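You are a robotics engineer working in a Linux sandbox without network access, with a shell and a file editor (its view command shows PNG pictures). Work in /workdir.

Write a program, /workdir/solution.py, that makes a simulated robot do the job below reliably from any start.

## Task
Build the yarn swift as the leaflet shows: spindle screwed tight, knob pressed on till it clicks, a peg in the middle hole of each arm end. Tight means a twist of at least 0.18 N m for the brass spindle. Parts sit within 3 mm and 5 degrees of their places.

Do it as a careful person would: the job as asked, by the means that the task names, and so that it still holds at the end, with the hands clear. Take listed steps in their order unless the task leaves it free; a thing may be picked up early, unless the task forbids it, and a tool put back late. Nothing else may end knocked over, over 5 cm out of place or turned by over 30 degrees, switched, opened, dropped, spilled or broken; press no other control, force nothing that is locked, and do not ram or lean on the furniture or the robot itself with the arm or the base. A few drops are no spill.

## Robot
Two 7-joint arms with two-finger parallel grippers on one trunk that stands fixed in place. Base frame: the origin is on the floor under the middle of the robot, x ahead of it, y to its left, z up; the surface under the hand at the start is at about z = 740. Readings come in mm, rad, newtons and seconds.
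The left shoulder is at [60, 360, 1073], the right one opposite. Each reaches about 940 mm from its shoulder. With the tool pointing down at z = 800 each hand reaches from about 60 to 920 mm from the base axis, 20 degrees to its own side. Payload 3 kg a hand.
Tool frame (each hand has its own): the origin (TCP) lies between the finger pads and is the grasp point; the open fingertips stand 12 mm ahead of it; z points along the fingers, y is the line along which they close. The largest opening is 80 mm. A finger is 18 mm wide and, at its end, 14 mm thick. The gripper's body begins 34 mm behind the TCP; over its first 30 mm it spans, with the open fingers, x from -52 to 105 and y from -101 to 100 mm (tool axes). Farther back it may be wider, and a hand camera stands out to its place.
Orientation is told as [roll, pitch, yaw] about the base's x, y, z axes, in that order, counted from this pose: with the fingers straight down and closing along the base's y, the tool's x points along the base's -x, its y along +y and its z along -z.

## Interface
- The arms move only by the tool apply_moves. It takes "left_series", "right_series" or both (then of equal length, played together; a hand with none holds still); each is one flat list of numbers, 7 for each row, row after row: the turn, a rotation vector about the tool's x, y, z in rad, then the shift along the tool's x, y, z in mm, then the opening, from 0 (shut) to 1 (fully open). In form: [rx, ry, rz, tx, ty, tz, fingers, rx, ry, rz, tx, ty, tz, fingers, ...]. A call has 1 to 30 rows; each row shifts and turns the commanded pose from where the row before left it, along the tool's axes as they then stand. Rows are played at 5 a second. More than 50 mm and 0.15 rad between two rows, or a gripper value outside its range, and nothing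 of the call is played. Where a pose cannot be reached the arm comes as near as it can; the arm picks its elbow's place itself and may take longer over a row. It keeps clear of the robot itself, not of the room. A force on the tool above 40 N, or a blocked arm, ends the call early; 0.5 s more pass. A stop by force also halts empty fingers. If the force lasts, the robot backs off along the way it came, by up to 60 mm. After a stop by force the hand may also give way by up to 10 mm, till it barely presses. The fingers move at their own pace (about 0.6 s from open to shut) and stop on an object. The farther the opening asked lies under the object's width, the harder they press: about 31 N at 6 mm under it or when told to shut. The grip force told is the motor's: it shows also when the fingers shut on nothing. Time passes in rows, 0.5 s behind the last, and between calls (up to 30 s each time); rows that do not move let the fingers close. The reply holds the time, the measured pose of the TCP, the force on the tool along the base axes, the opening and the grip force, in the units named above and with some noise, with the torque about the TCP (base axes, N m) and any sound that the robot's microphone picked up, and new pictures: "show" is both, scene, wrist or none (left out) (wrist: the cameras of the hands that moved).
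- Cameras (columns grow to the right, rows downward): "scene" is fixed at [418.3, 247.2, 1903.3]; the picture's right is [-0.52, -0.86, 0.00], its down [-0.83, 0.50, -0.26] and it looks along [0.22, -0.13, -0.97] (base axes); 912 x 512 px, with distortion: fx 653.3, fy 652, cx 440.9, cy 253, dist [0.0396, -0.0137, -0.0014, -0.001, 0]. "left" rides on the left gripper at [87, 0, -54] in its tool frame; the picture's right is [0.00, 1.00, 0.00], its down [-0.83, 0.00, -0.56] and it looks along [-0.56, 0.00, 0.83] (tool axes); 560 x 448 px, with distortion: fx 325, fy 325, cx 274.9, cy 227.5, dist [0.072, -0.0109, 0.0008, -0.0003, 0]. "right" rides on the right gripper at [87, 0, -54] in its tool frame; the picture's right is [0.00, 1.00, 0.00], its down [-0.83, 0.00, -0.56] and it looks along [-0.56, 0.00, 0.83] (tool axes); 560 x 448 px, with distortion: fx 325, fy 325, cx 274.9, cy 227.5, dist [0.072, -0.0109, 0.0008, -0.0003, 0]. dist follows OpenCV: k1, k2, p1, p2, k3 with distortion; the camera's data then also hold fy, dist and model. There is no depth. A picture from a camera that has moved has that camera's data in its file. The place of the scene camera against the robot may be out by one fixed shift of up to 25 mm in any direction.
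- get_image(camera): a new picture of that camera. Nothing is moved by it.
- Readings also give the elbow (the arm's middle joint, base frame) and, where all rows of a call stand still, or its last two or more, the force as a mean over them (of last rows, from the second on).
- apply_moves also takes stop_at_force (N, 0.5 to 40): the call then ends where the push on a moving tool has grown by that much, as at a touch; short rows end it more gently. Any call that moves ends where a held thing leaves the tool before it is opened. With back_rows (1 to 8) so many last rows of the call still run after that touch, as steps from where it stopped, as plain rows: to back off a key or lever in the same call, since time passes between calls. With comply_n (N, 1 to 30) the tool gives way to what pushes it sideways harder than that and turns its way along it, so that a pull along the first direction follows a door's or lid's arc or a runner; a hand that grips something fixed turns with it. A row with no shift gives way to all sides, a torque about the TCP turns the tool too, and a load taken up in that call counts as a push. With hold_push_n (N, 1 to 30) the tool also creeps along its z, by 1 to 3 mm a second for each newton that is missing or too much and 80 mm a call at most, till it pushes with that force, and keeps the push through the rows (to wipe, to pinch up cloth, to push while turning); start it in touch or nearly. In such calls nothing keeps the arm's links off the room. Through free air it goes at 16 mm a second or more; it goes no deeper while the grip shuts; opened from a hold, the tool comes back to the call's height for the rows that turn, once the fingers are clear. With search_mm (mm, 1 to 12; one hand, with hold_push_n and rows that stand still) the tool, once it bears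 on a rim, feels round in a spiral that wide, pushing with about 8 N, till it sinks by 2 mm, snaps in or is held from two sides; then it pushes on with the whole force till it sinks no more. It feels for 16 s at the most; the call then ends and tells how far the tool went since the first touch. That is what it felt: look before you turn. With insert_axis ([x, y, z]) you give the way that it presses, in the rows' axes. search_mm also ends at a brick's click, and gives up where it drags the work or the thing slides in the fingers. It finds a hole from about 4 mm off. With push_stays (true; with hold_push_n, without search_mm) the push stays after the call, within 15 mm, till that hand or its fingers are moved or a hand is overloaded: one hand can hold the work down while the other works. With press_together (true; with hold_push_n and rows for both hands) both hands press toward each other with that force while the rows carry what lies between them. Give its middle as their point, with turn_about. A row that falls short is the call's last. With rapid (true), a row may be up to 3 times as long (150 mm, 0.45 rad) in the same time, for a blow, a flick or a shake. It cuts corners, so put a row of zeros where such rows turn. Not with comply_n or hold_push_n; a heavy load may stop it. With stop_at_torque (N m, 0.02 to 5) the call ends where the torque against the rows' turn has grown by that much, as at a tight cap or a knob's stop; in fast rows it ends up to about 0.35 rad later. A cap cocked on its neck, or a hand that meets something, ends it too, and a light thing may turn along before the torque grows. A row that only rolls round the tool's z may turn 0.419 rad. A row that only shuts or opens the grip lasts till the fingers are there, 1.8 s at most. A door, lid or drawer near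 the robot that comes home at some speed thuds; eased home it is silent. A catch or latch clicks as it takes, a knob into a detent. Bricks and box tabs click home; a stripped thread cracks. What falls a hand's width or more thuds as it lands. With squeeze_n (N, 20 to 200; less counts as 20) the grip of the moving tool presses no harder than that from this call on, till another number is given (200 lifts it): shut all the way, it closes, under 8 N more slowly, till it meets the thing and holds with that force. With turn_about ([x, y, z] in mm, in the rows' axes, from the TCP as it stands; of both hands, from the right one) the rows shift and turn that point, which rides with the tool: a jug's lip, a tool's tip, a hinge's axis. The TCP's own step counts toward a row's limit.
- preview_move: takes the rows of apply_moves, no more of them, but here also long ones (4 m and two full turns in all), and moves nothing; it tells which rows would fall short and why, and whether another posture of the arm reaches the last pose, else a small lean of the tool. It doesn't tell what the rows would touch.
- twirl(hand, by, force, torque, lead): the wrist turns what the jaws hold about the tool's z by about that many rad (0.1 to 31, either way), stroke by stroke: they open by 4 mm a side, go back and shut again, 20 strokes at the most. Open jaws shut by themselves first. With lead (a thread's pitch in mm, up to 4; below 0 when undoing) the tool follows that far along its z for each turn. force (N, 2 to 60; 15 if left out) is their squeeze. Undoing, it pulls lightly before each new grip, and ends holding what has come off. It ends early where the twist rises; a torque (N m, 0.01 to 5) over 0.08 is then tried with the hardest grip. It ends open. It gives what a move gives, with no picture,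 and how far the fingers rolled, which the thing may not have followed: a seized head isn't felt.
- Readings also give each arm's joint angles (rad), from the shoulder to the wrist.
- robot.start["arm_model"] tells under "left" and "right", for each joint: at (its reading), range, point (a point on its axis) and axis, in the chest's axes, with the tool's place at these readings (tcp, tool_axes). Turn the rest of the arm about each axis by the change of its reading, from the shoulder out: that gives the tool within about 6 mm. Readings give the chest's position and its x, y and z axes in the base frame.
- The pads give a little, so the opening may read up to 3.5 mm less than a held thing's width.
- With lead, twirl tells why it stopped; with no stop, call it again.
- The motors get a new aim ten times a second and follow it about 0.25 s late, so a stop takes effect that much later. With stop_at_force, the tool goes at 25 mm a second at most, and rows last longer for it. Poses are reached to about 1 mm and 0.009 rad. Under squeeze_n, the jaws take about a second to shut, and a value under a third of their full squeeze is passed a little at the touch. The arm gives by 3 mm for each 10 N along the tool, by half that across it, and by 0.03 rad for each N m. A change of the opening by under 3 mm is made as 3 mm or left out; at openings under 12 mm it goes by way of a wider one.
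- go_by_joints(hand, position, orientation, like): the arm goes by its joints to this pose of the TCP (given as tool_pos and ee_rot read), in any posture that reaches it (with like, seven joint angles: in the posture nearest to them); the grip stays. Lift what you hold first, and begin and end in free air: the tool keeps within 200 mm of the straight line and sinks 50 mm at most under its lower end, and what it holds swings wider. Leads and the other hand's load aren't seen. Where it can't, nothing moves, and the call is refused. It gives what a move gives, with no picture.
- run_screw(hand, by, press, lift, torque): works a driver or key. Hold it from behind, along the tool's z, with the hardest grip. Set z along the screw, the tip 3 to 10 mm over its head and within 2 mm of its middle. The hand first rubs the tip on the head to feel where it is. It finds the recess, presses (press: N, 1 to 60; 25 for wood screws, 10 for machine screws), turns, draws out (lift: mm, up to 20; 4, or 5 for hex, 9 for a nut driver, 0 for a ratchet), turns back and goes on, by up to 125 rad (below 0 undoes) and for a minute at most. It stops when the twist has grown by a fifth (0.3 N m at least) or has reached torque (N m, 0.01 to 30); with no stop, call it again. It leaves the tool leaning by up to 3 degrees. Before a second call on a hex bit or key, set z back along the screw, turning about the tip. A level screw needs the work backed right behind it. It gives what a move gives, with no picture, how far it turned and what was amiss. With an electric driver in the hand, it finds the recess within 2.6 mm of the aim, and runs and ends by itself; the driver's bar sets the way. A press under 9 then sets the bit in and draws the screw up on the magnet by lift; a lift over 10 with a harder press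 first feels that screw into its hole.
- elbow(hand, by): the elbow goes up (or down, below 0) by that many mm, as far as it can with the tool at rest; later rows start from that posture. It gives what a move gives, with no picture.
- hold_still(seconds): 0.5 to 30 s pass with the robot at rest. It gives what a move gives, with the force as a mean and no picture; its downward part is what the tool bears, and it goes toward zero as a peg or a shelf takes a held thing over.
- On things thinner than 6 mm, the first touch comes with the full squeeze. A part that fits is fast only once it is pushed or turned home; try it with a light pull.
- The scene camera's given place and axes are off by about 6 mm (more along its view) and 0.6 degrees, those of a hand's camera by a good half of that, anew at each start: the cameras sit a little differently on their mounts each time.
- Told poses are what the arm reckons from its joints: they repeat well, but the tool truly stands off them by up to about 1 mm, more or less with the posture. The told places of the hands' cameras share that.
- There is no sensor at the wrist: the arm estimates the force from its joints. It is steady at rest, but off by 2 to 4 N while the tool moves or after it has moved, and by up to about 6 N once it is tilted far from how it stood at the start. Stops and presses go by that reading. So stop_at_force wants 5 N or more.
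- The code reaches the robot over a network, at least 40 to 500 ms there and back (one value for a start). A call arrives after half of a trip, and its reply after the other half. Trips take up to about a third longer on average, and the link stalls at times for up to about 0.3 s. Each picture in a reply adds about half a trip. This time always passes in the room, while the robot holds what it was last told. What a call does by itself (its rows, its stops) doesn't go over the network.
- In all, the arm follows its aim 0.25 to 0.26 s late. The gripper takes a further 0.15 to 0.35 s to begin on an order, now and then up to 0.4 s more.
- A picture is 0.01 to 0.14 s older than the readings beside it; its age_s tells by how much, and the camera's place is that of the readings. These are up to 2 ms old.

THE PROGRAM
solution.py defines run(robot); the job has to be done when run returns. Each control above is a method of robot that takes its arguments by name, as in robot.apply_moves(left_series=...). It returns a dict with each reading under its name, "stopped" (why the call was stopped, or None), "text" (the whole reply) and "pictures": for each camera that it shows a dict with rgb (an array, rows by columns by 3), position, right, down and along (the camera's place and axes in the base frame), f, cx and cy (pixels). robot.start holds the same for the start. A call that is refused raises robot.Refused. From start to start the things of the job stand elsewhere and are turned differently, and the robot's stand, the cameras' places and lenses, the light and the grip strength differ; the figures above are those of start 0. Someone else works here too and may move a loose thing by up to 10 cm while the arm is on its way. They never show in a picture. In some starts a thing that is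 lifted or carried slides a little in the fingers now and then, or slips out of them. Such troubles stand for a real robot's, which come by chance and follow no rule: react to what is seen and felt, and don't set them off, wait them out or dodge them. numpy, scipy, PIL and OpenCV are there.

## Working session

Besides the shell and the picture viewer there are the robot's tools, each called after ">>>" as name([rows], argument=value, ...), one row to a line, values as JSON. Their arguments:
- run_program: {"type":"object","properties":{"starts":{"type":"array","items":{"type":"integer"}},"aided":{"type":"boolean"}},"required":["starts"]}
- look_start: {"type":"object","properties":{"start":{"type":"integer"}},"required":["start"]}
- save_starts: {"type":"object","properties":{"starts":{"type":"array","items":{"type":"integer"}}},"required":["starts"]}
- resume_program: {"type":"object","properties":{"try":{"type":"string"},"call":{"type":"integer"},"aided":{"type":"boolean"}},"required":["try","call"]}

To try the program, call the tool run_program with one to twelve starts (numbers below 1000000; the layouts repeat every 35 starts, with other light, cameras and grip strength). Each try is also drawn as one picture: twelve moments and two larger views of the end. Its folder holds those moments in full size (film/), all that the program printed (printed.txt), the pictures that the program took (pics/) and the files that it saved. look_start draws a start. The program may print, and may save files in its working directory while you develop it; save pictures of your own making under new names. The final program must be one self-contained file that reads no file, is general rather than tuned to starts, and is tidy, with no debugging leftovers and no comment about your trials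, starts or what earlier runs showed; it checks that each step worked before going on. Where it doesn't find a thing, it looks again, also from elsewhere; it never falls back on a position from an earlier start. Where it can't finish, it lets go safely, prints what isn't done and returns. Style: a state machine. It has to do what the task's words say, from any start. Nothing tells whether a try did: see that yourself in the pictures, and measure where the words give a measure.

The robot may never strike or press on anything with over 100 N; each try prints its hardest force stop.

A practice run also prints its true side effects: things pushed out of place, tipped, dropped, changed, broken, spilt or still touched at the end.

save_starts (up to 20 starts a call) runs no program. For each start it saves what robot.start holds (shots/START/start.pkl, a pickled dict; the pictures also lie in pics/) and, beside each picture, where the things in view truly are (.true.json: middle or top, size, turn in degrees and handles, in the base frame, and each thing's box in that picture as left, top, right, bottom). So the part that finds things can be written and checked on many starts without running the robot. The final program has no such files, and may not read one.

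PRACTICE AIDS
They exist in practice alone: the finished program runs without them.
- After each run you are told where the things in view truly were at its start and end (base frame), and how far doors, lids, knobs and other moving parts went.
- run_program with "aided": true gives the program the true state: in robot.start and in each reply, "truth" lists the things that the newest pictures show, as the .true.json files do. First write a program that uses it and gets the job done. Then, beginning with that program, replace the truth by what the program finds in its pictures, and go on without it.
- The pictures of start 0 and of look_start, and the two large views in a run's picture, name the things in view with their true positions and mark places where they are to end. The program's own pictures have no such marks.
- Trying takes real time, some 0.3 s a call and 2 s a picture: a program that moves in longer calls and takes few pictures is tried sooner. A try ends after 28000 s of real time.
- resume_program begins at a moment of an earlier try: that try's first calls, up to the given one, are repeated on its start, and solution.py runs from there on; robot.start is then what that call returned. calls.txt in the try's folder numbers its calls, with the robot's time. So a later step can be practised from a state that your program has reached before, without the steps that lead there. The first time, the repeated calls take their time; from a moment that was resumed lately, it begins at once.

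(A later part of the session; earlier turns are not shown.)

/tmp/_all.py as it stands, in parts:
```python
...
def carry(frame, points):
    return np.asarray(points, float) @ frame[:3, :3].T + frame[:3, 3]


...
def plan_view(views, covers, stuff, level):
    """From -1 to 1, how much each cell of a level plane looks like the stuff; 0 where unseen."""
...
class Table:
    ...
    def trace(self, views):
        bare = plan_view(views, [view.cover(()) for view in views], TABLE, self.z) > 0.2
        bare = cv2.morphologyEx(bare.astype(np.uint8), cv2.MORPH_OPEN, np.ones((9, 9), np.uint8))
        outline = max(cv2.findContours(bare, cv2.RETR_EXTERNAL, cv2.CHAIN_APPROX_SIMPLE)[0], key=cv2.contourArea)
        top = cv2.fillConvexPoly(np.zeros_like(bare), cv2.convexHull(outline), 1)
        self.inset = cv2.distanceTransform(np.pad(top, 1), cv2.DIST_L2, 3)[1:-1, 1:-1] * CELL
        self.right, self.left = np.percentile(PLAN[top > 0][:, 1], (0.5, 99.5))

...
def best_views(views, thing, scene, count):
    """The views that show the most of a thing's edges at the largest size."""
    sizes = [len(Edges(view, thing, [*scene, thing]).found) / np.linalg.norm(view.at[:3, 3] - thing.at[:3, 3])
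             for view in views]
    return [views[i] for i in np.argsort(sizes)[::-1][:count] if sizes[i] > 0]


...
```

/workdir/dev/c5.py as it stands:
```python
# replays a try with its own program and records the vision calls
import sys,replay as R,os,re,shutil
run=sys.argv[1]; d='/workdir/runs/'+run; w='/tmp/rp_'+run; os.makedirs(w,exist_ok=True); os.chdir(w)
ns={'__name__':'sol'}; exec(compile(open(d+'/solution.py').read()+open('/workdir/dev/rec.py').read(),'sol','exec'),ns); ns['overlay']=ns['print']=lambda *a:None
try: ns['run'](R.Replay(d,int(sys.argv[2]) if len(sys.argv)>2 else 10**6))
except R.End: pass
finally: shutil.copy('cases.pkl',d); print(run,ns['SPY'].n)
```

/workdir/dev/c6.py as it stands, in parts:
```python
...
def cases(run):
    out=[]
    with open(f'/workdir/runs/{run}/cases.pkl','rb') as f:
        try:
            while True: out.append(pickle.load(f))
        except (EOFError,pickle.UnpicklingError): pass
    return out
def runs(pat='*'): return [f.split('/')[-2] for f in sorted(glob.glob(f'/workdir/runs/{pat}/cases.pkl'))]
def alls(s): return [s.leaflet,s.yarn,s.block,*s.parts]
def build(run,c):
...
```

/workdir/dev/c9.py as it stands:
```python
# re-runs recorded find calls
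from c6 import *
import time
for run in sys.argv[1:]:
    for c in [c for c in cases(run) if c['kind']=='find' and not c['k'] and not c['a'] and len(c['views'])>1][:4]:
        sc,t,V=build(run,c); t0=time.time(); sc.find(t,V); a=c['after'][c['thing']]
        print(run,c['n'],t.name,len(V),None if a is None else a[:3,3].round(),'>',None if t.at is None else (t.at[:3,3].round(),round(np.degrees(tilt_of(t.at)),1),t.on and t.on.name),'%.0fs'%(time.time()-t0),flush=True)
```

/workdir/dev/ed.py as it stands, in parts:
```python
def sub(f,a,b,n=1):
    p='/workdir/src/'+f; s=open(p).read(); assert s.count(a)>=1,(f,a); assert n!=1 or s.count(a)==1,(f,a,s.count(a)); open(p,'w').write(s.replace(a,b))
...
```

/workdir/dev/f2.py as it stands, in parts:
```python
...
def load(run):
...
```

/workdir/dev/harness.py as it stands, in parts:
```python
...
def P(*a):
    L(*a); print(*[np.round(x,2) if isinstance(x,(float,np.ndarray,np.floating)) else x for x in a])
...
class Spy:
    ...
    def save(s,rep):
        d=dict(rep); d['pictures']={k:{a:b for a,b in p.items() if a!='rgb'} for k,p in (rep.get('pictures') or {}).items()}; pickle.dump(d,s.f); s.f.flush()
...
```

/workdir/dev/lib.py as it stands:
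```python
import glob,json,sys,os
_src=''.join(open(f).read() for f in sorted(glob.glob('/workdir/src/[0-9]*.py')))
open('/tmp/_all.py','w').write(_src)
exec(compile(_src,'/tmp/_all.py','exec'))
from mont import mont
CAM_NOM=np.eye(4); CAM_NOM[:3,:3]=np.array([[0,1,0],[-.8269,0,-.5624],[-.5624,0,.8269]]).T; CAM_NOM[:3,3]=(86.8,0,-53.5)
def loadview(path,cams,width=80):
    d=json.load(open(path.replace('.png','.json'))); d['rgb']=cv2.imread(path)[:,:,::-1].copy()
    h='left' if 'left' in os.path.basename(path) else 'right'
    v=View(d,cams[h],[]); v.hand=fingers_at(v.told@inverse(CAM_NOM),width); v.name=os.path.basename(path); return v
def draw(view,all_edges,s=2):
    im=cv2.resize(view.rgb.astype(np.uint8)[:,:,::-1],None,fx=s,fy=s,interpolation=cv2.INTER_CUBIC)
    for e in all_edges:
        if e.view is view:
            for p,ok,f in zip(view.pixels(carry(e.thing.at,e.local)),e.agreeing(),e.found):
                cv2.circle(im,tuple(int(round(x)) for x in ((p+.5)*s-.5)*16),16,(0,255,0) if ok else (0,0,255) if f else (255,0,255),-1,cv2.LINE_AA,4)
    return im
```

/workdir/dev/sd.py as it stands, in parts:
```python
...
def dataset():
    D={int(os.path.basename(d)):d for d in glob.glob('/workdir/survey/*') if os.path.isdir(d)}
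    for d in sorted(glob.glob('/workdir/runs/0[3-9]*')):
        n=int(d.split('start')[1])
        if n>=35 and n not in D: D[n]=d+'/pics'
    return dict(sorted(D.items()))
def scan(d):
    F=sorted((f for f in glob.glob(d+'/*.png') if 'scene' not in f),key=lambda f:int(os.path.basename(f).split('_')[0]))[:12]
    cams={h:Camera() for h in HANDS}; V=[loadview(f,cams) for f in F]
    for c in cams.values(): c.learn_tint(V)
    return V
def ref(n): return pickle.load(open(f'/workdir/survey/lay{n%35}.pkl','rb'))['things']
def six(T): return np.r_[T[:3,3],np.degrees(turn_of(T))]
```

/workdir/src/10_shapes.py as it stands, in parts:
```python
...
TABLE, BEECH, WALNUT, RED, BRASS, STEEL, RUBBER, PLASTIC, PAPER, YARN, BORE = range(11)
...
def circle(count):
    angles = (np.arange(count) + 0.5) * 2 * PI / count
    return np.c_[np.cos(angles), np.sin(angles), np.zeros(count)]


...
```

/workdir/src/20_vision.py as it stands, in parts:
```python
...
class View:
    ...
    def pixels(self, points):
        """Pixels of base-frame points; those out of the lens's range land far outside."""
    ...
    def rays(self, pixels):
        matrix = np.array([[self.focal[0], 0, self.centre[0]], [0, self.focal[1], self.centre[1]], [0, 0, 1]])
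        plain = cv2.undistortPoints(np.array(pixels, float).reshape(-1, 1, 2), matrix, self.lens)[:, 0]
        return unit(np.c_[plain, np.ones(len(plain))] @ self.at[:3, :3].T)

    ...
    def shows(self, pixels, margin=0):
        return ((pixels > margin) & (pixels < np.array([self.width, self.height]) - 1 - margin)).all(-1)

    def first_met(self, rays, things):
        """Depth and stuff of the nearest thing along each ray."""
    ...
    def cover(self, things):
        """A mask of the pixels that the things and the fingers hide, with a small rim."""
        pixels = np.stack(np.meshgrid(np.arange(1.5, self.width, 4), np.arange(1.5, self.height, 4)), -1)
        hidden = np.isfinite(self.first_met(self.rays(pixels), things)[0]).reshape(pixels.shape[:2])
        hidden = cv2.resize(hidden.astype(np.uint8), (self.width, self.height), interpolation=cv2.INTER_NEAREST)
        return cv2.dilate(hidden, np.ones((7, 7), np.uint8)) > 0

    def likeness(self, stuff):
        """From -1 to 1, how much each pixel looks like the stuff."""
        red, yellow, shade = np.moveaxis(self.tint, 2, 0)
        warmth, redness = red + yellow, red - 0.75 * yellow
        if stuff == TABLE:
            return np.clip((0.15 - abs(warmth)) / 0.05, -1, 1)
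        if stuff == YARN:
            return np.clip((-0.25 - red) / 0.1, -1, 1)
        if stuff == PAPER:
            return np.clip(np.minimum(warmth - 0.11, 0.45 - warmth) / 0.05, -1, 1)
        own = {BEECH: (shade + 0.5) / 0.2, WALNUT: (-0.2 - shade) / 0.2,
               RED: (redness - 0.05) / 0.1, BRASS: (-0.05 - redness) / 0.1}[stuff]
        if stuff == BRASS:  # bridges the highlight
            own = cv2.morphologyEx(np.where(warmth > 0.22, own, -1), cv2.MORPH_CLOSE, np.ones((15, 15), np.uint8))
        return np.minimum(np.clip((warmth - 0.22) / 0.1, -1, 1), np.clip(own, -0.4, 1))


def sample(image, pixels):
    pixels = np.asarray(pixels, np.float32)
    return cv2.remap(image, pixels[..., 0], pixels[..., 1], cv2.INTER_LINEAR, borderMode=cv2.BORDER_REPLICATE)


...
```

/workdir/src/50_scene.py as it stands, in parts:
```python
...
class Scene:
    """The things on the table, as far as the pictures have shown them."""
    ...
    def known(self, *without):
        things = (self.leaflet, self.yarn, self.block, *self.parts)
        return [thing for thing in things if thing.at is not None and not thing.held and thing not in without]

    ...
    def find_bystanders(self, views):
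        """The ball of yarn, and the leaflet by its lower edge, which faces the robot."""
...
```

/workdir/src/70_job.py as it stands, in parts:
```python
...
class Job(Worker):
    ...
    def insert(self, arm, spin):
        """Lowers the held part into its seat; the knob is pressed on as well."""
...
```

View /tmp/a.png

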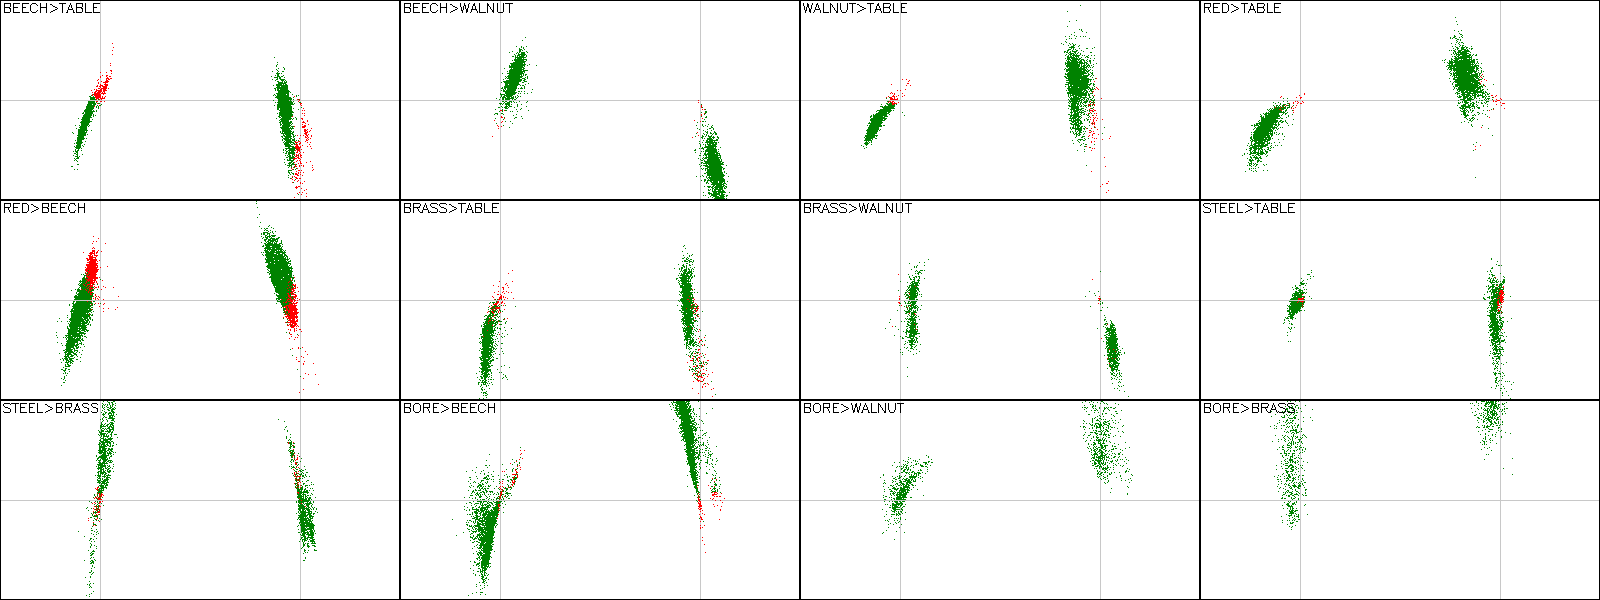

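```bash
cd /workdir/dev; cat /tmp/c5.log | wc -l; cat > c10.py <<'EOF'
from c6 import *
D=[]; rng=np.random.default_rng(0)
for k,run in enumerate(runs()):
    seen=set()
    for c in cases(run):
        if (c['kind']=='track' and c['r'] and c['n']%2) or (c['kind']=='find' and c['k'] and c['thing']==8):
            sc,t,V=build(run,c)
            for th,at in zip(alls(sc),c['after']): th.at=at
            for v,d in zip(V,c['views']):
                if d['tag'] in seen: continue
                seen.add(d['tag'])
                for th in sc.known(sc.leaflet,sc.yarn):
                    if len(V)==1 and np.linalg.norm(th.at[:3,3]-t.at[:3,3])>130: continue
                    px=v.pixels(carry(th.at,th.shape.core)); px=px[v.shows(px,2)]
                    if not len(px): continue
                    px=px[rng.integers(len(px),size=12)]; r=v.rays(px); dep,st=v.first_met(r,[th]); ok=(st==th.shape.stuff)&(dep<v.first_met(r,sc.known(th))[0]); px=px[ok]
                    if len(px): D.append(np.c_[np.full((len(px),4),(int(run[-3:]),d['tag'][0]=='left',st[ok][0],len(V))),sample(v.tint,px[None])[0],np.tile(v.camera.table_tint,(len(px),1))])
np.save('/tmp/tints.npy',np.vstack(D))
EOF
OMP_NUM_THREADS=1 python c10.py; cat > /tmp/t2.py <<'EOF'
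import numpy as np,cv2
D=np.load('/tmp/tints.npy'); ims=[]; C={1:(0,170,0),2:(200,0,0),3:(0,0,255),4:(0,190,230)}
def pl(d,name):
    im=np.full((200,230,3),255,np.uint8); P=lambda r,y:(int(np.clip(10+y*130,0,229)),int(np.clip(195-r*170,0,199)))
    cv2.line(im,P(0.05,0),P(0.05+0.75*1.4,1.4),(160,160,160))
    for x in np.random.permutation(d)[:5000]: cv2.circle(im,P(x[4],x[5]),0,C[int(x[2])])
    cv2.putText(im,name,(2,12),0,0.4,(0,0,0)); cv2.rectangle(im,(0,0),(229,199),(0,0,0)); return im
for r in np.unique(D[:,0]):
    d=D[D[:,0]==r]; ims.append(pl(d,'%d %s'%(r,np.median(d[:,7:9],0).round(2))))
ims.append(pl(D,'all'))
ims+=[ims[0]*0]*(-len(ims)%7); cv2.imwrite('/tmp/a.png',np.vstack([np.hstack(ims[i:i+7]) for i in range(0,len(ims),7)]))
EOF
python /tmp/t2.py
```

```text
10
```

View /tmp/a.png

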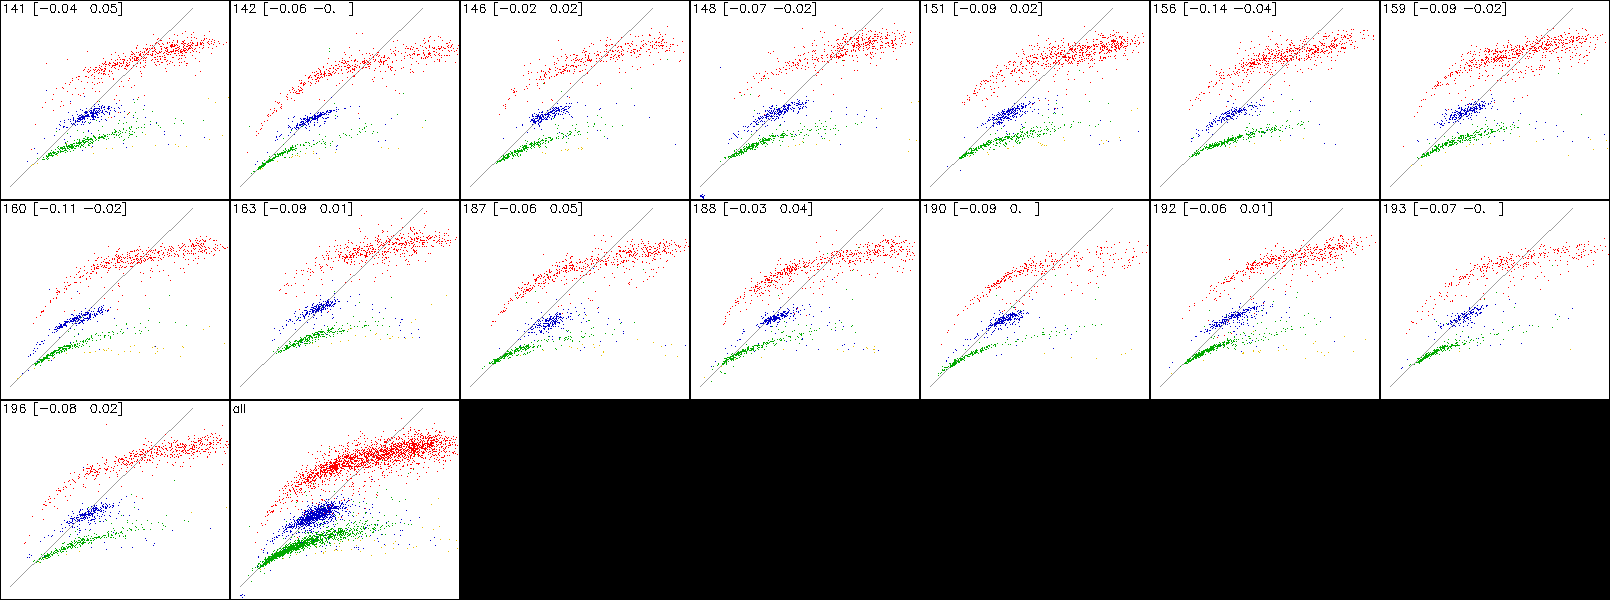

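```bash
cd /workdir/dev; export OMP_NUM_THREADS=1; (for r in $(cd ../runs; ls -d 039_* 038_* 037_start166 037_start169); do [ -f ../runs/$r/cases.pkl ] || echo $r; done | xargs -P1 -L1 python c5.py > /tmp/c5.log 2>&1 &); cat > /tmp/t.py <<'EOF'
import sys; sys.path.insert(0,'/workdir/dev')
from c6 import *
D=[]
for run in runs():
    for c in cases(run):
        if c['thing']==5 and c['kind']!='track_load' and c['after'][5] is not None and (c['kind']=='find' or c['r']):
            sc,t,V=build(run,c)
            for th,at in zip(alls(sc),c['after']): th.at=at
            for v in best_views(V,t,sc.known(t),4):
                px=v.pixels(carry(t.at,t.shape.core)); px=px[v.shows(px,2)]
                if not len(px): continue
                r=v.rays(px); dep,st=v.first_met(r,[t]); ok=(st==BRASS)&(dep<v.first_met(r,sc.known(t))[0]); px=px[ok]
                if len(px): D.append(sample(v.tint,px[None])[0])
B=np.vstack(D); np.save('/tmp/brass.npy',B); D=np.load('/tmp/tints.npy'); C={1:(0,170,0),2:(200,0,0),3:(0,0,255),4:(0,190,230)}
im=np.full((460,900,3),255,np.uint8); P=lambda r,y:(int(np.clip(30+y*400,0,899)),int(np.clip(430-r*400,0,459)))
for x in np.random.permutation(D)[:25000]: cv2.circle(im,P(x[4],x[5]),0,C[int(x[2])])
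for x in np.random.permutation(B)[:9000]: cv2.circle(im,P(x[0],x[1]),0,(0,0,0))
ys=np.linspace(0,2,50)
for f in (lambda y:0.75*y-0.05,lambda y:min(0.18+0.75*y,0.5+0.15*y),lambda y:min(0.45*y,0.2+0.15*y)): cv2.polylines(im,[np.array([P(f(y),y) for y in ys])],False,(200,0,200))
cv2.imwrite('/tmp/a.png',im)
EOF
python /tmp/t.py
```

```text
(no output)
```

View /tmp/a.png

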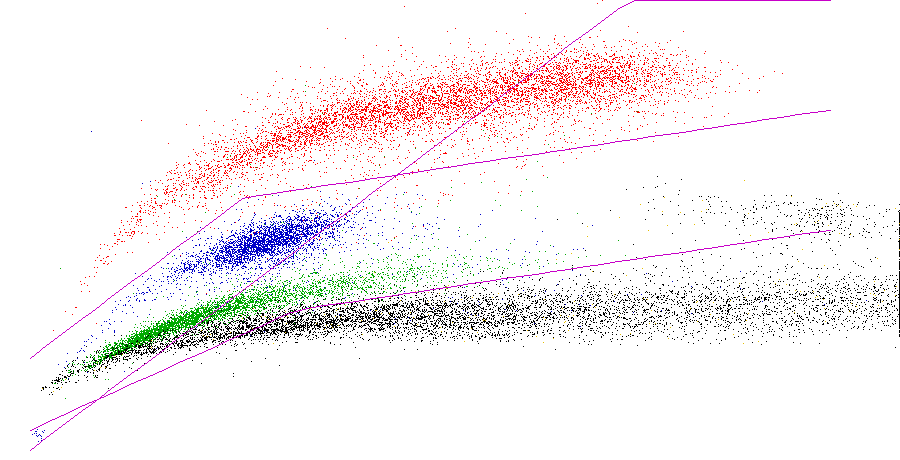

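```bash
cd /workdir/dev; cat > /tmp/e1.py <<'EOF'
import sys; sys.path.insert(0,'/workdir/dev')
from ed import *
sub('20_vision.py','warmth, redness = red + yellow, red - 0.75 * yellow','warmth = red + yellow')
sub('20_vision.py','''               RED: (redness - 0.05) / 0.1, BRASS: (-0.05 - redness) / 0.1}[stuff]
''','''               RED: (red - np.minimum(0.16 + 0.75 * yellow, 0.5 + 0.15 * yellow)) / 0.08,
               BRASS: (np.minimum(0.75 * yellow - 0.05, 0.27 + 0.16 * yellow) - red) / 0.08}[stuff]
''')
EOF
python /tmp/e1.py; cat sd.py s3.py; OMP_NUM_THREADS=1 python c9.py 039_start187 039_start188 039_start192 039_start193
```

```text
# survey data set
from lib import *
import pickle,re,time
np.set_printoptions(suppress=True,linewidth=200)
def dataset():
    D={int(os.path.basename(d)):d for d in glob.glob('/workdir/survey/*') if os.path.isdir(d)}
    for d in sorted(glob.glob('/workdir/runs/0[3-9]*')):
        n=int(d.split('start')[1])
        if n>=35 and n not in D: D[n]=d+'/pics'
    return dict(sorted(D.items()))
def scan(d):
    F=sorted((f for f in glob.glob(d+'/*.png') if 'scene' not in f),key=lambda f:int(os.path.basename(f).split('_')[0]))[:12]
    cams={h:Camera() for h in HANDS}; V=[loadview(f,cams) for f in F]
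    for c in cams.values(): c.learn_tint(V)
    return V
def ref(n): return pickle.load(open(f'/workdir/survey/lay{n%35}.pkl','rb'))['things']
def six(T): return np.r_[T[:3,3],np.degrees(turn_of(T))]
from sd import *
D=dataset(); K=list(D)[int(sys.argv[1])::2] if len(sys.argv)==2 else list(map(int,sys.argv[2:]))
for n in K:
    V=scan(D[n]); sc=Scene(); t0=time.time(); sc.survey(V); R=dict(ref(n)); out=[]; low=9
    for t in (sc.leaflet,sc.block,*sc.parts[:6]):
        if t.at is None: out.append(t.name+' None'); continue
        a,b=(carry(T,(0,0,16)) for T in (t.at,R[t.name])); d=np.linalg.norm(a-b)
        if d>(25 if t is sc.leaflet else 5) or (t is sc.block and apart(t.at,R[t.name])[1]>.1): out.append('%s off %.0f'%(t.name,d))
        if t in (sc.block,*sc.bars): low=min(low,agreement([Edges(v,t,sc.known(),2) for v in best_views(V,t,sc.known(t),4)],t)[0])
    print(n,'z%.1f'%sc.table.z,'%.2f'%low,*out,end=' | ',flush=True)
039_start187 256 peg 3 None > (array([657., 153., 810.]), np.float64(0.0), 'lower arm') 1s
039_start187 261 peg 5 None > (array([657., 153., 810.]), np.float64(0.0), 'lower arm') 1s
039_start187 266 peg 7 [ 622. -232.  749.] > (array([657., 153., 810.]), np.float64(0.0), 'lower arm') 2s
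039_start187 266 peg 7 [668. -45. 764.] > (array([657., 153., 810.]), np.float64(0.0), 'lower arm') 1s
039_start188 243 peg 3 None > (array([593., -58., 765.]), np.float64(5.8), 'block') 1s
039_start188 247 peg 5 None > (array([593., -58., 766.]), np.float64(6.3), 'block') 1s
039_start188 252 peg 7 None > (array([592., -57., 766.]), np.float64(6.8), 'block') 1s
039_start188 256 peg 9 None > (array([591., -57., 766.]), np.float64(6.5), 'block') 1s
039_start192 62 upper foot 3 [631. 220. 740.] > (array([631., 220., 740.]), np.float64(0.0), None) 3s
039_start192 265 peg 3 None > (array([675.,  61., 810.]), np.float64(0.4), 'lower arm') 1s
039_start192 270 peg 5 None > (array([675.,  60., 810.]), np.float64(0.0), 'lower arm') 1s
039_start192 274 peg 7 None > (array([675.,  60., 810.]), np.float64(0.0), 'lower arm') 1s
039_start193 306 peg 3 [ 508. -139.  810.] > (array([ 508., -139.,  810.]), np.float64(0.0), 'lower arm') 1s
```

```bash
cd /workdir/dev; export OMP_NUM_THREADS=1; ( (python s3.py 0; python s3.py 1) > /tmp/s3.log 2>&1 &); cd ../runs; for r in 03[789]*; do grep -q 'LOWER spindle in \(3\|13\)' $r/log.txt && echo $r $(grep 'LOWER spindle' $r/log.txt | cut -c17-); done; ls */cases.pkl | wc -l
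```

```text
038_start147 in 13 [-1.3 -1.3 12.6] in 1 [-3.4 -0.7 -0.3] in 13 [-1.4 -0.4 13.1] in 1 [-0.7 0.2 -0.6] in 1 [ 0.8 -0.6 -0.8]
038_start164 in 13 [-1.3 -0.1 11.2]
038_start170 in 13 [-1.4 -0.8 11.6] in 1 [ 0.2 -1.3 1.1] in 1 [ 0.5 -0.5 0.4]
039_start189 in 1 [-0.5 0.7 1.2] in 13 [ 1.3 0. 11.7] in 1 [ 6.1 -0.2 -0.9] in 1 [0. 0.1 0.7]
039_start196 in 1 [-2.4 0.4 -1.6] in 3 [ 1.1 -0.5 -1.1]
16
```

```bash
cd /workdir/dev; export OMP_NUM_THREADS=1; python p1.py 2 7 10 11 12 13 22 24 25 26 31 2>&1 | cut -c1-260; cat /tmp/s3.log; cd ..; ./mk harness rec
```

```text
2 4s se:R(0,16|w32 l30 g14 c9 s712)~
7 4s
10 3s
11 5s se:R(7,-14|w8 l20 g14 c13 s717)~
12 3s se:L(0,16|w32 l45 g10 c4 s702)~
13 3s se:R(-6,52|w8 l0 g10 c3 s682)~
22 4s se:R(0,16|w28 l0 g10 c1 s698)~
24 3s
25 4s
26 5s se:R(0,16|w32 l15 g10 c2 s665)~
31 4s se:R(-3,49|w8 l15 g10 c2 s659)~
0 z739.2 0.92 spindle off 322 | 2 z739.0 0.87 | 
```

>>> run_program(starts=[183,222,223,225,177,182,185,199,235,206,208,209])

```text
start 183: the program ran to its end; ended at 675 s after 338 calls; force stops 0; side effects: none; picture: runs/040_start183/film.png
truly, at the start (base frame, mm): 
truly, at the end (base frame, mm): lower foot middle [588.0, 104.0, 750.0], turned -99.0 degrees; upper foot middle [588.0, 105.0, 750.0], turned -9.0 degrees; swift arm middle [588.0, 104.0, 801.0], turned -99.0 degrees; swift arm middle [588.0, 104.0, 801.0], turned -9.0 degrees; yarn peg middle [697.0, 87.0, 844.0], turned -44.0 degrees; yarn peg middle [606.0, 213.0, 844.0], turned -84.0 degrees; yarn peg middle [571.0, -4.0, 844.0], turned -129.0 degrees; brass spindle middle [588.0, 104.0, 783.0], turned 150.0 degrees; peg block middle [764.0, -251.0, 752.0], turned -120.0 degrees
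place: the upper foot is not seen where it was put
pick: the spindle is not where it was
pick: the lower arm is not where it was
pick: the lower arm slipped out of the fingers
The yarn swift is built.

start 222: the program ran to its end; ended at 656 s after 345 calls; force stops 0; side effects: none; picture: runs/040_start222/film.png
truly, at the start (base frame, mm): 
truly, at the end (base frame, mm): lower foot middle [560.0, 131.0, 750.0], turned -15.0 degrees; upper foot middle [559.0, 131.0, 750.0], turned -105.0 degrees; swift arm middle [559.0, 131.0, 801.0], turned -15.0 degrees; swift arm middle [559.0, 131.0, 801.0], turned -105.0 degrees; yarn peg middle [666.0, 102.0, 844.0], turned -75.0 degrees; yarn peg middle [588.0, 238.0, 844.0], turned -120.0 degrees; yarn peg middle [531.0, 25.0, 844.0], turned -75.0 degrees; yarn peg middle [453.0, 159.0, 844.0], turned -30.0 degrees; brass spindle middle [560.0, 131.0, 783.0], turned 81.0 degrees; top knob middle [560.0, 131.0, 828.0], turned -150.0 degrees
place: the upper foot is not where it was
The yarn swift is built.

start 223: the program ran to its end; ended at 678 s after 337 calls; force stops 0; side effects: none; picture: runs/040_start223/film.png
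truly, at the start (base frame, mm): 
truly, at the end (base frame, mm): lower foot middle [544.0, 150.0, 750.0], turned -177.0 degrees; upper foot middle [544.0, 150.0, 750.0], turned -86.0 degrees; swift arm middle [544.0, 150.0, 801.0], turned 3.0 degrees; swift arm middle [544.0, 150.0, 801.0], turned -87.0 degrees; yarn peg middle [654.0, 156.0, 844.0], turned -72.0 degrees; yarn peg middle [550.0, 41.0, 844.0], turned -86.0 degrees; yarn peg middle [538.0, 260.0, 844.0], turned -87.0 degrees; yarn peg middle [434.0, 145.0, 844.0], turned -72.0 degrees; brass spindle middle [544.0, 150.0, 783.0], turned -92.0 degrees; top knob middle [544.0, 150.0, 828.0], turned 19.0 degrees; peg block middle [656.0, -108.0, 752.0], turned -104.0 degrees
place: the upper foot is not seen where it was put
screw: the feet have moved
The yarn swift is built.

start 225: the program ran to its end; ended at 800 s after 380 calls; force stops 0; side effects: none; picture: runs/040_start225/film.png
truly, at the start (base frame, mm): 
truly, at the end (base frame, mm): lower foot middle [638.0, 27.0, 750.0], turned 22.0 degrees; upper foot middle [638.0, 27.0, 750.0], turned -68.0 degrees; swift arm middle [638.0, 27.0, 801.0], turned 24.0 degrees; swift arm middle [638.0, 27.0, 801.0], turned -66.0 degrees; yarn peg middle [739.0, 71.0, 844.0], turned -36.0 degrees; yarn peg middle [683.0, -74.0, 844.0], turned -81.0 degrees; yarn peg middle [594.0, 127.0, 844.0], turned -37.0 degrees; yarn peg middle [537.0, -18.0, 844.0], turned -67.0 degrees; brass spindle middle [638.0, 27.0, 783.0], turned -113.0 degrees; top knob middle [638.0, 27.0, 828.0], turned 140.0 degrees; peg block middle [612.0, -288.0, 752.0], turned -101.0 degrees
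pick: the spindle slipped out of the fingers
place: the spindle did not go in
place: the lower arm slipped out of the fingers
The yarn swift is built.

start 177: the program ran to its end; ended at 639 s after 342 calls; force stops 0; side effects: none; picture: runs/040_start177/film.png
truly, at the start (base frame, mm): 
truly, at the end (base frame, mm): lower foot middle [652.0, 43.0, 750.0], turned 149.0 degrees; upper foot middle [651.0, 44.0, 750.0], turned 59.0 degrees; swift arm middle [652.0, 43.0, 801.0], turned -32.0 degrees; swift arm middle [652.0, 44.0, 801.0], turned -122.0 degrees; yarn peg middle [746.0, -14.0, 844.0], turned -46.0 degrees; yarn peg middle [710.0, 137.0, 844.0], turned -110.0 degrees; yarn peg middle [594.0, -50.0, 844.0], turned -47.0 degrees; yarn peg middle [558.0, 101.0, 844.0], turned -62.0 degrees; brass spindle middle [652.0, 43.0, 783.0], turned -65.0 degrees; top knob middle [652.0, 43.0, 828.0], turned 120.0 degrees; peg block middle [684.0, -199.0, 752.0], turned -91.0 degrees
place: the upper arm slipped out of the fingers
place: the knob slipped out of the fingers
The yarn swift is built.

start 182: the program ran to its end; ended at 592 s after 324 calls; force stops 0; side effects: none; picture: runs/040_start182/film.png
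truly, at the start (base frame, mm): 
truly, at the end (base frame, mm): lower foot middle [594.0, 86.0, 750.0], turned -160.0 degrees; upper foot middle [593.0, 86.0, 750.0], turned -70.0 degrees; swift arm middle [593.0, 86.0, 801.0], turned 21.0 degrees; swift arm middle [594.0, 86.0, 801.0], turned -69.0 degrees; yarn peg middle [696.0, 124.0, 844.0], turned -70.0 degrees; yarn peg middle [633.0, -16.0, 844.0], turned -68.0 degrees; yarn peg middle [554.0, 189.0, 844.0], turned -69.0 degrees; yarn peg middle [491.0, 47.0, 844.0], turned -55.0 degrees; brass spindle middle [594.0, 86.0, 783.0], turned -89.0 degrees; top knob middle [594.0, 86.0, 828.0], turned 42.0 degrees; peg block middle [610.0, -144.0, 752.0], turned -93.0 degrees
pick: the lower foot is not where it was
The yarn swift is built.

start 185: the program ran to its end; ended at 677 s after 344 calls; force stops 0; side effects: none; picture: runs/040_start185/film.png
truly, at the start (base frame, mm): 
truly, at the end (base frame, mm): lower foot middle [576.0, 150.0, 750.0], turned -158.0 degrees; upper foot middle [576.0, 150.0, 750.0], turned -68.0 degrees; swift arm middle [576.0, 150.0, 801.0], turned 22.0 degrees; swift arm middle [576.0, 150.0, 801.0], turned 113.0 degrees; yarn peg middle [677.0, 191.0, 844.0], turned -83.0 degrees; yarn peg middle [619.0, 48.0, 844.0], turned -97.0 degrees; yarn peg middle [533.0, 251.0, 844.0], turned -83.0 degrees; yarn peg middle [474.0, 107.0, 844.0], turned -82.0 degrees; brass spindle middle [576.0, 150.0, 783.0], turned -87.0 degrees; top knob middle [576.0, 150.0, 828.0], turned 147.0 degrees; peg block middle [680.0, -110.0, 752.0], turned -117.0 degrees
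place: the upper arm slipped out of the fingers
pick: the upper arm is not where it was
The yarn swift is built.

start 199: the program ran to its end; ended at 626 s after 335 calls; force stops 0; side effects: none; picture: runs/040_start199/film.png
truly, at the start (base frame, mm): 
truly, at the end (base frame, mm): lower foot middle [578.0, 162.0, 750.0], turned -173.0 degrees; upper foot middle [578.0, 162.0, 750.0], turned -83.0 degrees; swift arm middle [578.0, 162.0, 801.0], turned 8.0 degrees; swift arm middle [578.0, 162.0, 801.0], turned -81.0 degrees; yarn peg middle [687.0, 177.0, 844.0], turned -83.0 degrees; yarn peg middle [594.0, 53.0, 844.0], turned -80.0 degrees; yarn peg middle [562.0, 271.0, 844.0], turned -67.0 degrees; yarn peg middle [469.0, 146.0, 844.0], turned -82.0 degrees; brass spindle middle [578.0, 162.0, 783.0], turned -104.0 degrees; top knob middle [578.0, 162.0, 828.0], turned 148.0 degrees; peg block middle [632.0, -75.0, 752.0], turned -93.0 degrees
pick: the fingers missed the lower foot
screw: the feet have moved
The yarn swift is built.

start 235: the program ran to its end; ended at 714 s after 342 calls; force stops 0; side effects: none; picture: runs/040_start235/film.png
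truly, at the start (base frame, mm): 
truly, at the end (base frame, mm): lower foot middle [637.0, -28.0, 750.0], turned 34.0 degrees; upper foot middle [637.0, -29.0, 750.0], turned -56.0 degrees; swift arm middle [637.0, -28.0, 801.0], turned 35.0 degrees; swift arm middle [637.0, -28.0, 801.0], turned -56.0 degrees; yarn peg middle [728.0, 35.0, 844.0], turned -41.0 degrees; yarn peg middle [699.0, -119.0, 844.0], turned -85.0 degrees; yarn peg middle [575.0, 63.0, 844.0], turned -42.0 degrees; yarn peg middle [547.0, -90.0, 844.0], turned -55.0 degrees; brass spindle middle [637.0, -28.0, 783.0], turned 90.0 degrees; top knob middle [637.0, -28.0, 828.0], turned -105.0 degrees; peg block middle [642.0, -265.0, 752.0], turned -84.0 degrees
pick: the knob is not where it was
The yarn swift is built.

start 206: the program ran to its end; ended at 805 s after 417 calls; force stops 0; side effects: none; picture: runs/040_start206/film.png
truly, at the start (base frame, mm): 
truly, at the end (base frame, mm): lower foot middle [530.0, 118.0, 750.0], turned -171.0 degrees; upper foot middle [530.0, 118.0, 750.0], turned -81.0 degrees; swift arm middle [530.0, 118.0, 801.0], turned -170.0 degrees; swift arm middle [530.0, 118.0, 801.0], turned -80.0 degrees; yarn peg middle [638.0, 137.0, 844.0], turned -66.0 degrees; yarn peg middle [549.0, 10.0, 844.0], turned -65.0 degrees; yarn peg middle [512.0, 226.0, 844.0], turned -21.0 degrees; yarn peg middle [421.0, 99.0, 844.0], turned -36.0 degrees; brass spindle middle [530.0, 118.0, 783.0], turned -76.0 degrees; top knob middle [530.0, 118.0, 828.0], turned 108.0 degrees; peg block middle [648.0, -92.0, 752.0], turned -67.0 degrees
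place: the upper foot is not where it was
pick: the spindle slipped out of the fingers
place: the lower arm slipped out of the fingers
pick: the upper arm slipped out of the fingers
place: the upper arm slipped out of the fingers
The yarn swift is built.

start 208: the program ran to its end; ended at 606 s after 325 calls; force stops 0; side effects: none; picture: runs/040_start208/film.png
truly, at the start (base frame, mm): 
truly, at the end (base frame, mm): lower foot middle [619.0, 31.0, 750.0], turned -169.0 degrees; upper foot middle [618.0, 31.0, 750.0], turned -79.0 degrees; swift arm middle [619.0, 31.0, 801.0], turned 10.0 degrees; swift arm middle [619.0, 31.0, 801.0], turned -80.0 degrees; yarn peg middle [727.0, 50.0, 844.0], turned -50.0 degrees; yarn peg middle [638.0, -77.0, 844.0], turned -80.0 degrees; yarn peg middle [600.0, 140.0, 844.0], turned -35.0 degrees; yarn peg middle [510.0, 12.0, 844.0], turned -35.0 degrees; brass spindle middle [619.0, 31.0, 783.0], turned -105.0 degrees; top knob middle [619.0, 31.0, 828.0], turned 137.0 degrees; peg block middle [712.0, -275.0, 752.0], turned -75.0 degrees
pick: the fingers met something on their way to the lower arm
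The yarn swift is built.

start 209: the program ran to its end; ended at 695 s after 383 calls; force stops 0; side effects: none; picture: runs/040_start209/film.png
truly, at the start (base frame, mm): 
truly, at the end (base frame, mm): lower foot middle [532.0, 95.0, 750.0], turned -155.0 degrees; upper foot middle [531.0, 96.0, 750.0], turned -65.0 degrees; swift arm middle [532.0, 95.0, 801.0], turned 26.0 degrees; swift arm middle [532.0, 95.0, 801.0], turned -64.0 degrees; yarn peg middle [631.0, 143.0, 844.0], turned -80.0 degrees; yarn peg middle [580.0, -4.0, 844.0], turned -76.0 degrees; yarn peg middle [484.0, 194.0, 844.0], turned -110.0 degrees; yarn peg middle [433.0, 47.0, 844.0], turned -79.0 degrees; brass spindle middle [532.0, 95.0, 783.0], turned 81.0 degrees; top knob middle [532.0, 95.0, 828.0], turned 7.0 degrees; peg block middle [696.0, -149.0, 752.0], turned -105.0 degrees
place: the spindle slipped out of the fingers
place: the spindle did not go in
pick: the fingers missed the lower arm
The yarn swift is built.
```

```bash
cd /workdir/dev; cat /tmp/s3.log | tr '|' '\n' | awk 'NF>3' | tr '\n' '|'; echo; cat /tmp/s3.log | tr '|' '\n' | wc -l;  ls ../runs/040_start183/film; python - <<'EOF'
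import cv2
im=cv2.imread('/workdir/runs/040_start183/film.png'); print(im.shape); h=im.shape[0]; cv2.imwrite('/tmp/a.png',cv2.resize(im[int(h*0.58):],None,fx=0.8,fy=0.8,interpolation=cv2.INTER_AREA))
EOF
```

```text
0 z739.2 0.92 spindle off 322 | 12 z740.0 0.92 leaflet off 373 | 105 z739.2 0.94 spindle off 323 | 175 z739.9 0.93 spindle off 321 |
58
00_0s.png
01_26s.png
02_72s.png
03_96s.png
04_130s.png
05_173s.png
06_227s.png
07_287s.png
08_356s.png
09_449s.png
10_560s.png
11_675s.png
(1000, 1280, 3)
```

View /tmp/a.png

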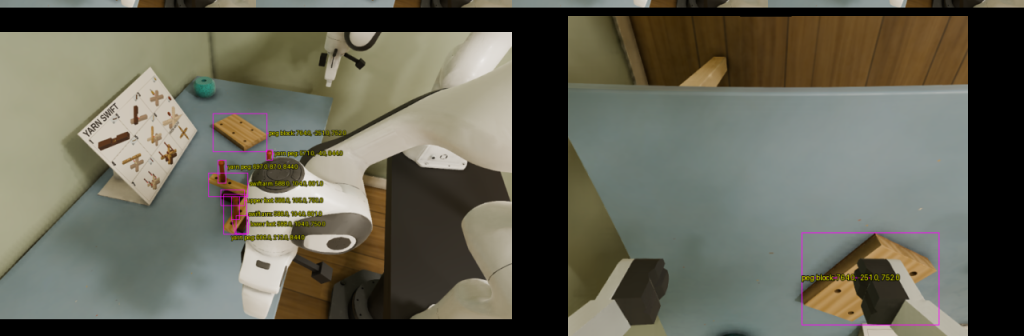

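```bash
cd /workdir/dev; export OMP_NUM_THREADS=1; cat > /tmp/t.py <<'EOF'
from sd import *
D=dataset()
for n in (12,187,222):
    V=scan(D[n]); sc=Scene(); sc.table.trace(V); sc.find_bystanders(V); print(n,six(sc.leaflet.at).round(),six(dict(ref(n))['leaflet']).round())
    if n==12:
        covers=[v.cover(()) for v in V]; p=plan_view(V,covers,PAPER,740); a=cv2.resize(((p[::-1,::-1]+1)*127).astype('uint8'),None,fx=1.2,fy=1.2); a=cv2.cvtColor(a,cv2.COLOR_GRAY2BGR)
f=sorted(glob.glob('/workdir/runs/040_start183/o*.jpg'))[-1]; b=cv2.resize(cv2.imread(f),(450,360)); c=cv2.resize(scan(D[12])[3].rgb[::-1,::-1,::-1].astype('uint8'),(450,360))
cv2.imwrite('/tmp/a.png',np.hstack([b,a,c]))
EOF
PYTHONPATH=. python /tmp/t.py
```

```text
Traceback (most recent call last):
  File "/tmp/t.py", line 1, in <module>
    from sd import *
  File "/workdir/dev/sd.py", line 2, in <module>
    from lib import *
  File "/workdir/dev/lib.py", line 4, in <module>
    exec(compile(_src,'/tmp/_all.py','exec'))
    ~~~~^^^^^^^^^^^^^^^^^^^^^^^^^^^^^^^^^^^^^
  File "/tmp/_all.py", line 16, in <module>
    import cv2
ModuleNotFoundError: No module named 'cv2'
```

View /tmp/a.png

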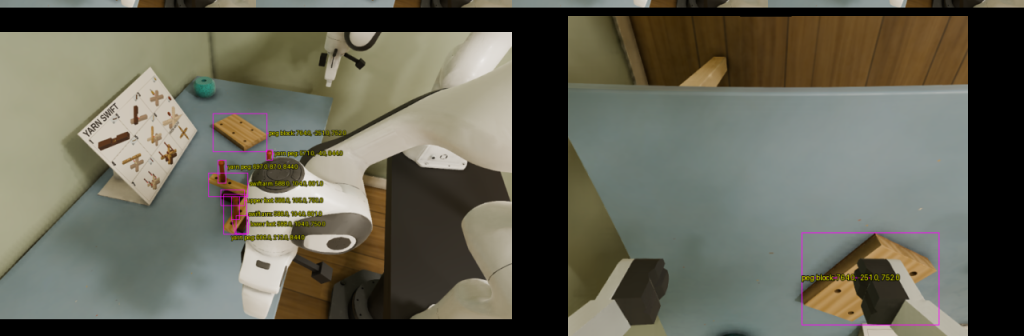

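```bash
cd /workdir/dev; export OMP_NUM_THREADS=1; cp /tmp/t.py t13.py; python t13.py
```

```text
12 [902.  89. 740.   0.   0.   2.] [1148.  362.  740.    0.    0.    0.]
187 [895.  85. 740.   0.   0.   4.] [1148.  362.  740.    0.    0.    0.]
222 [897.  93. 740.   0.   0.   1.] [1148.  362.  740.    0.    0.    0.]
```

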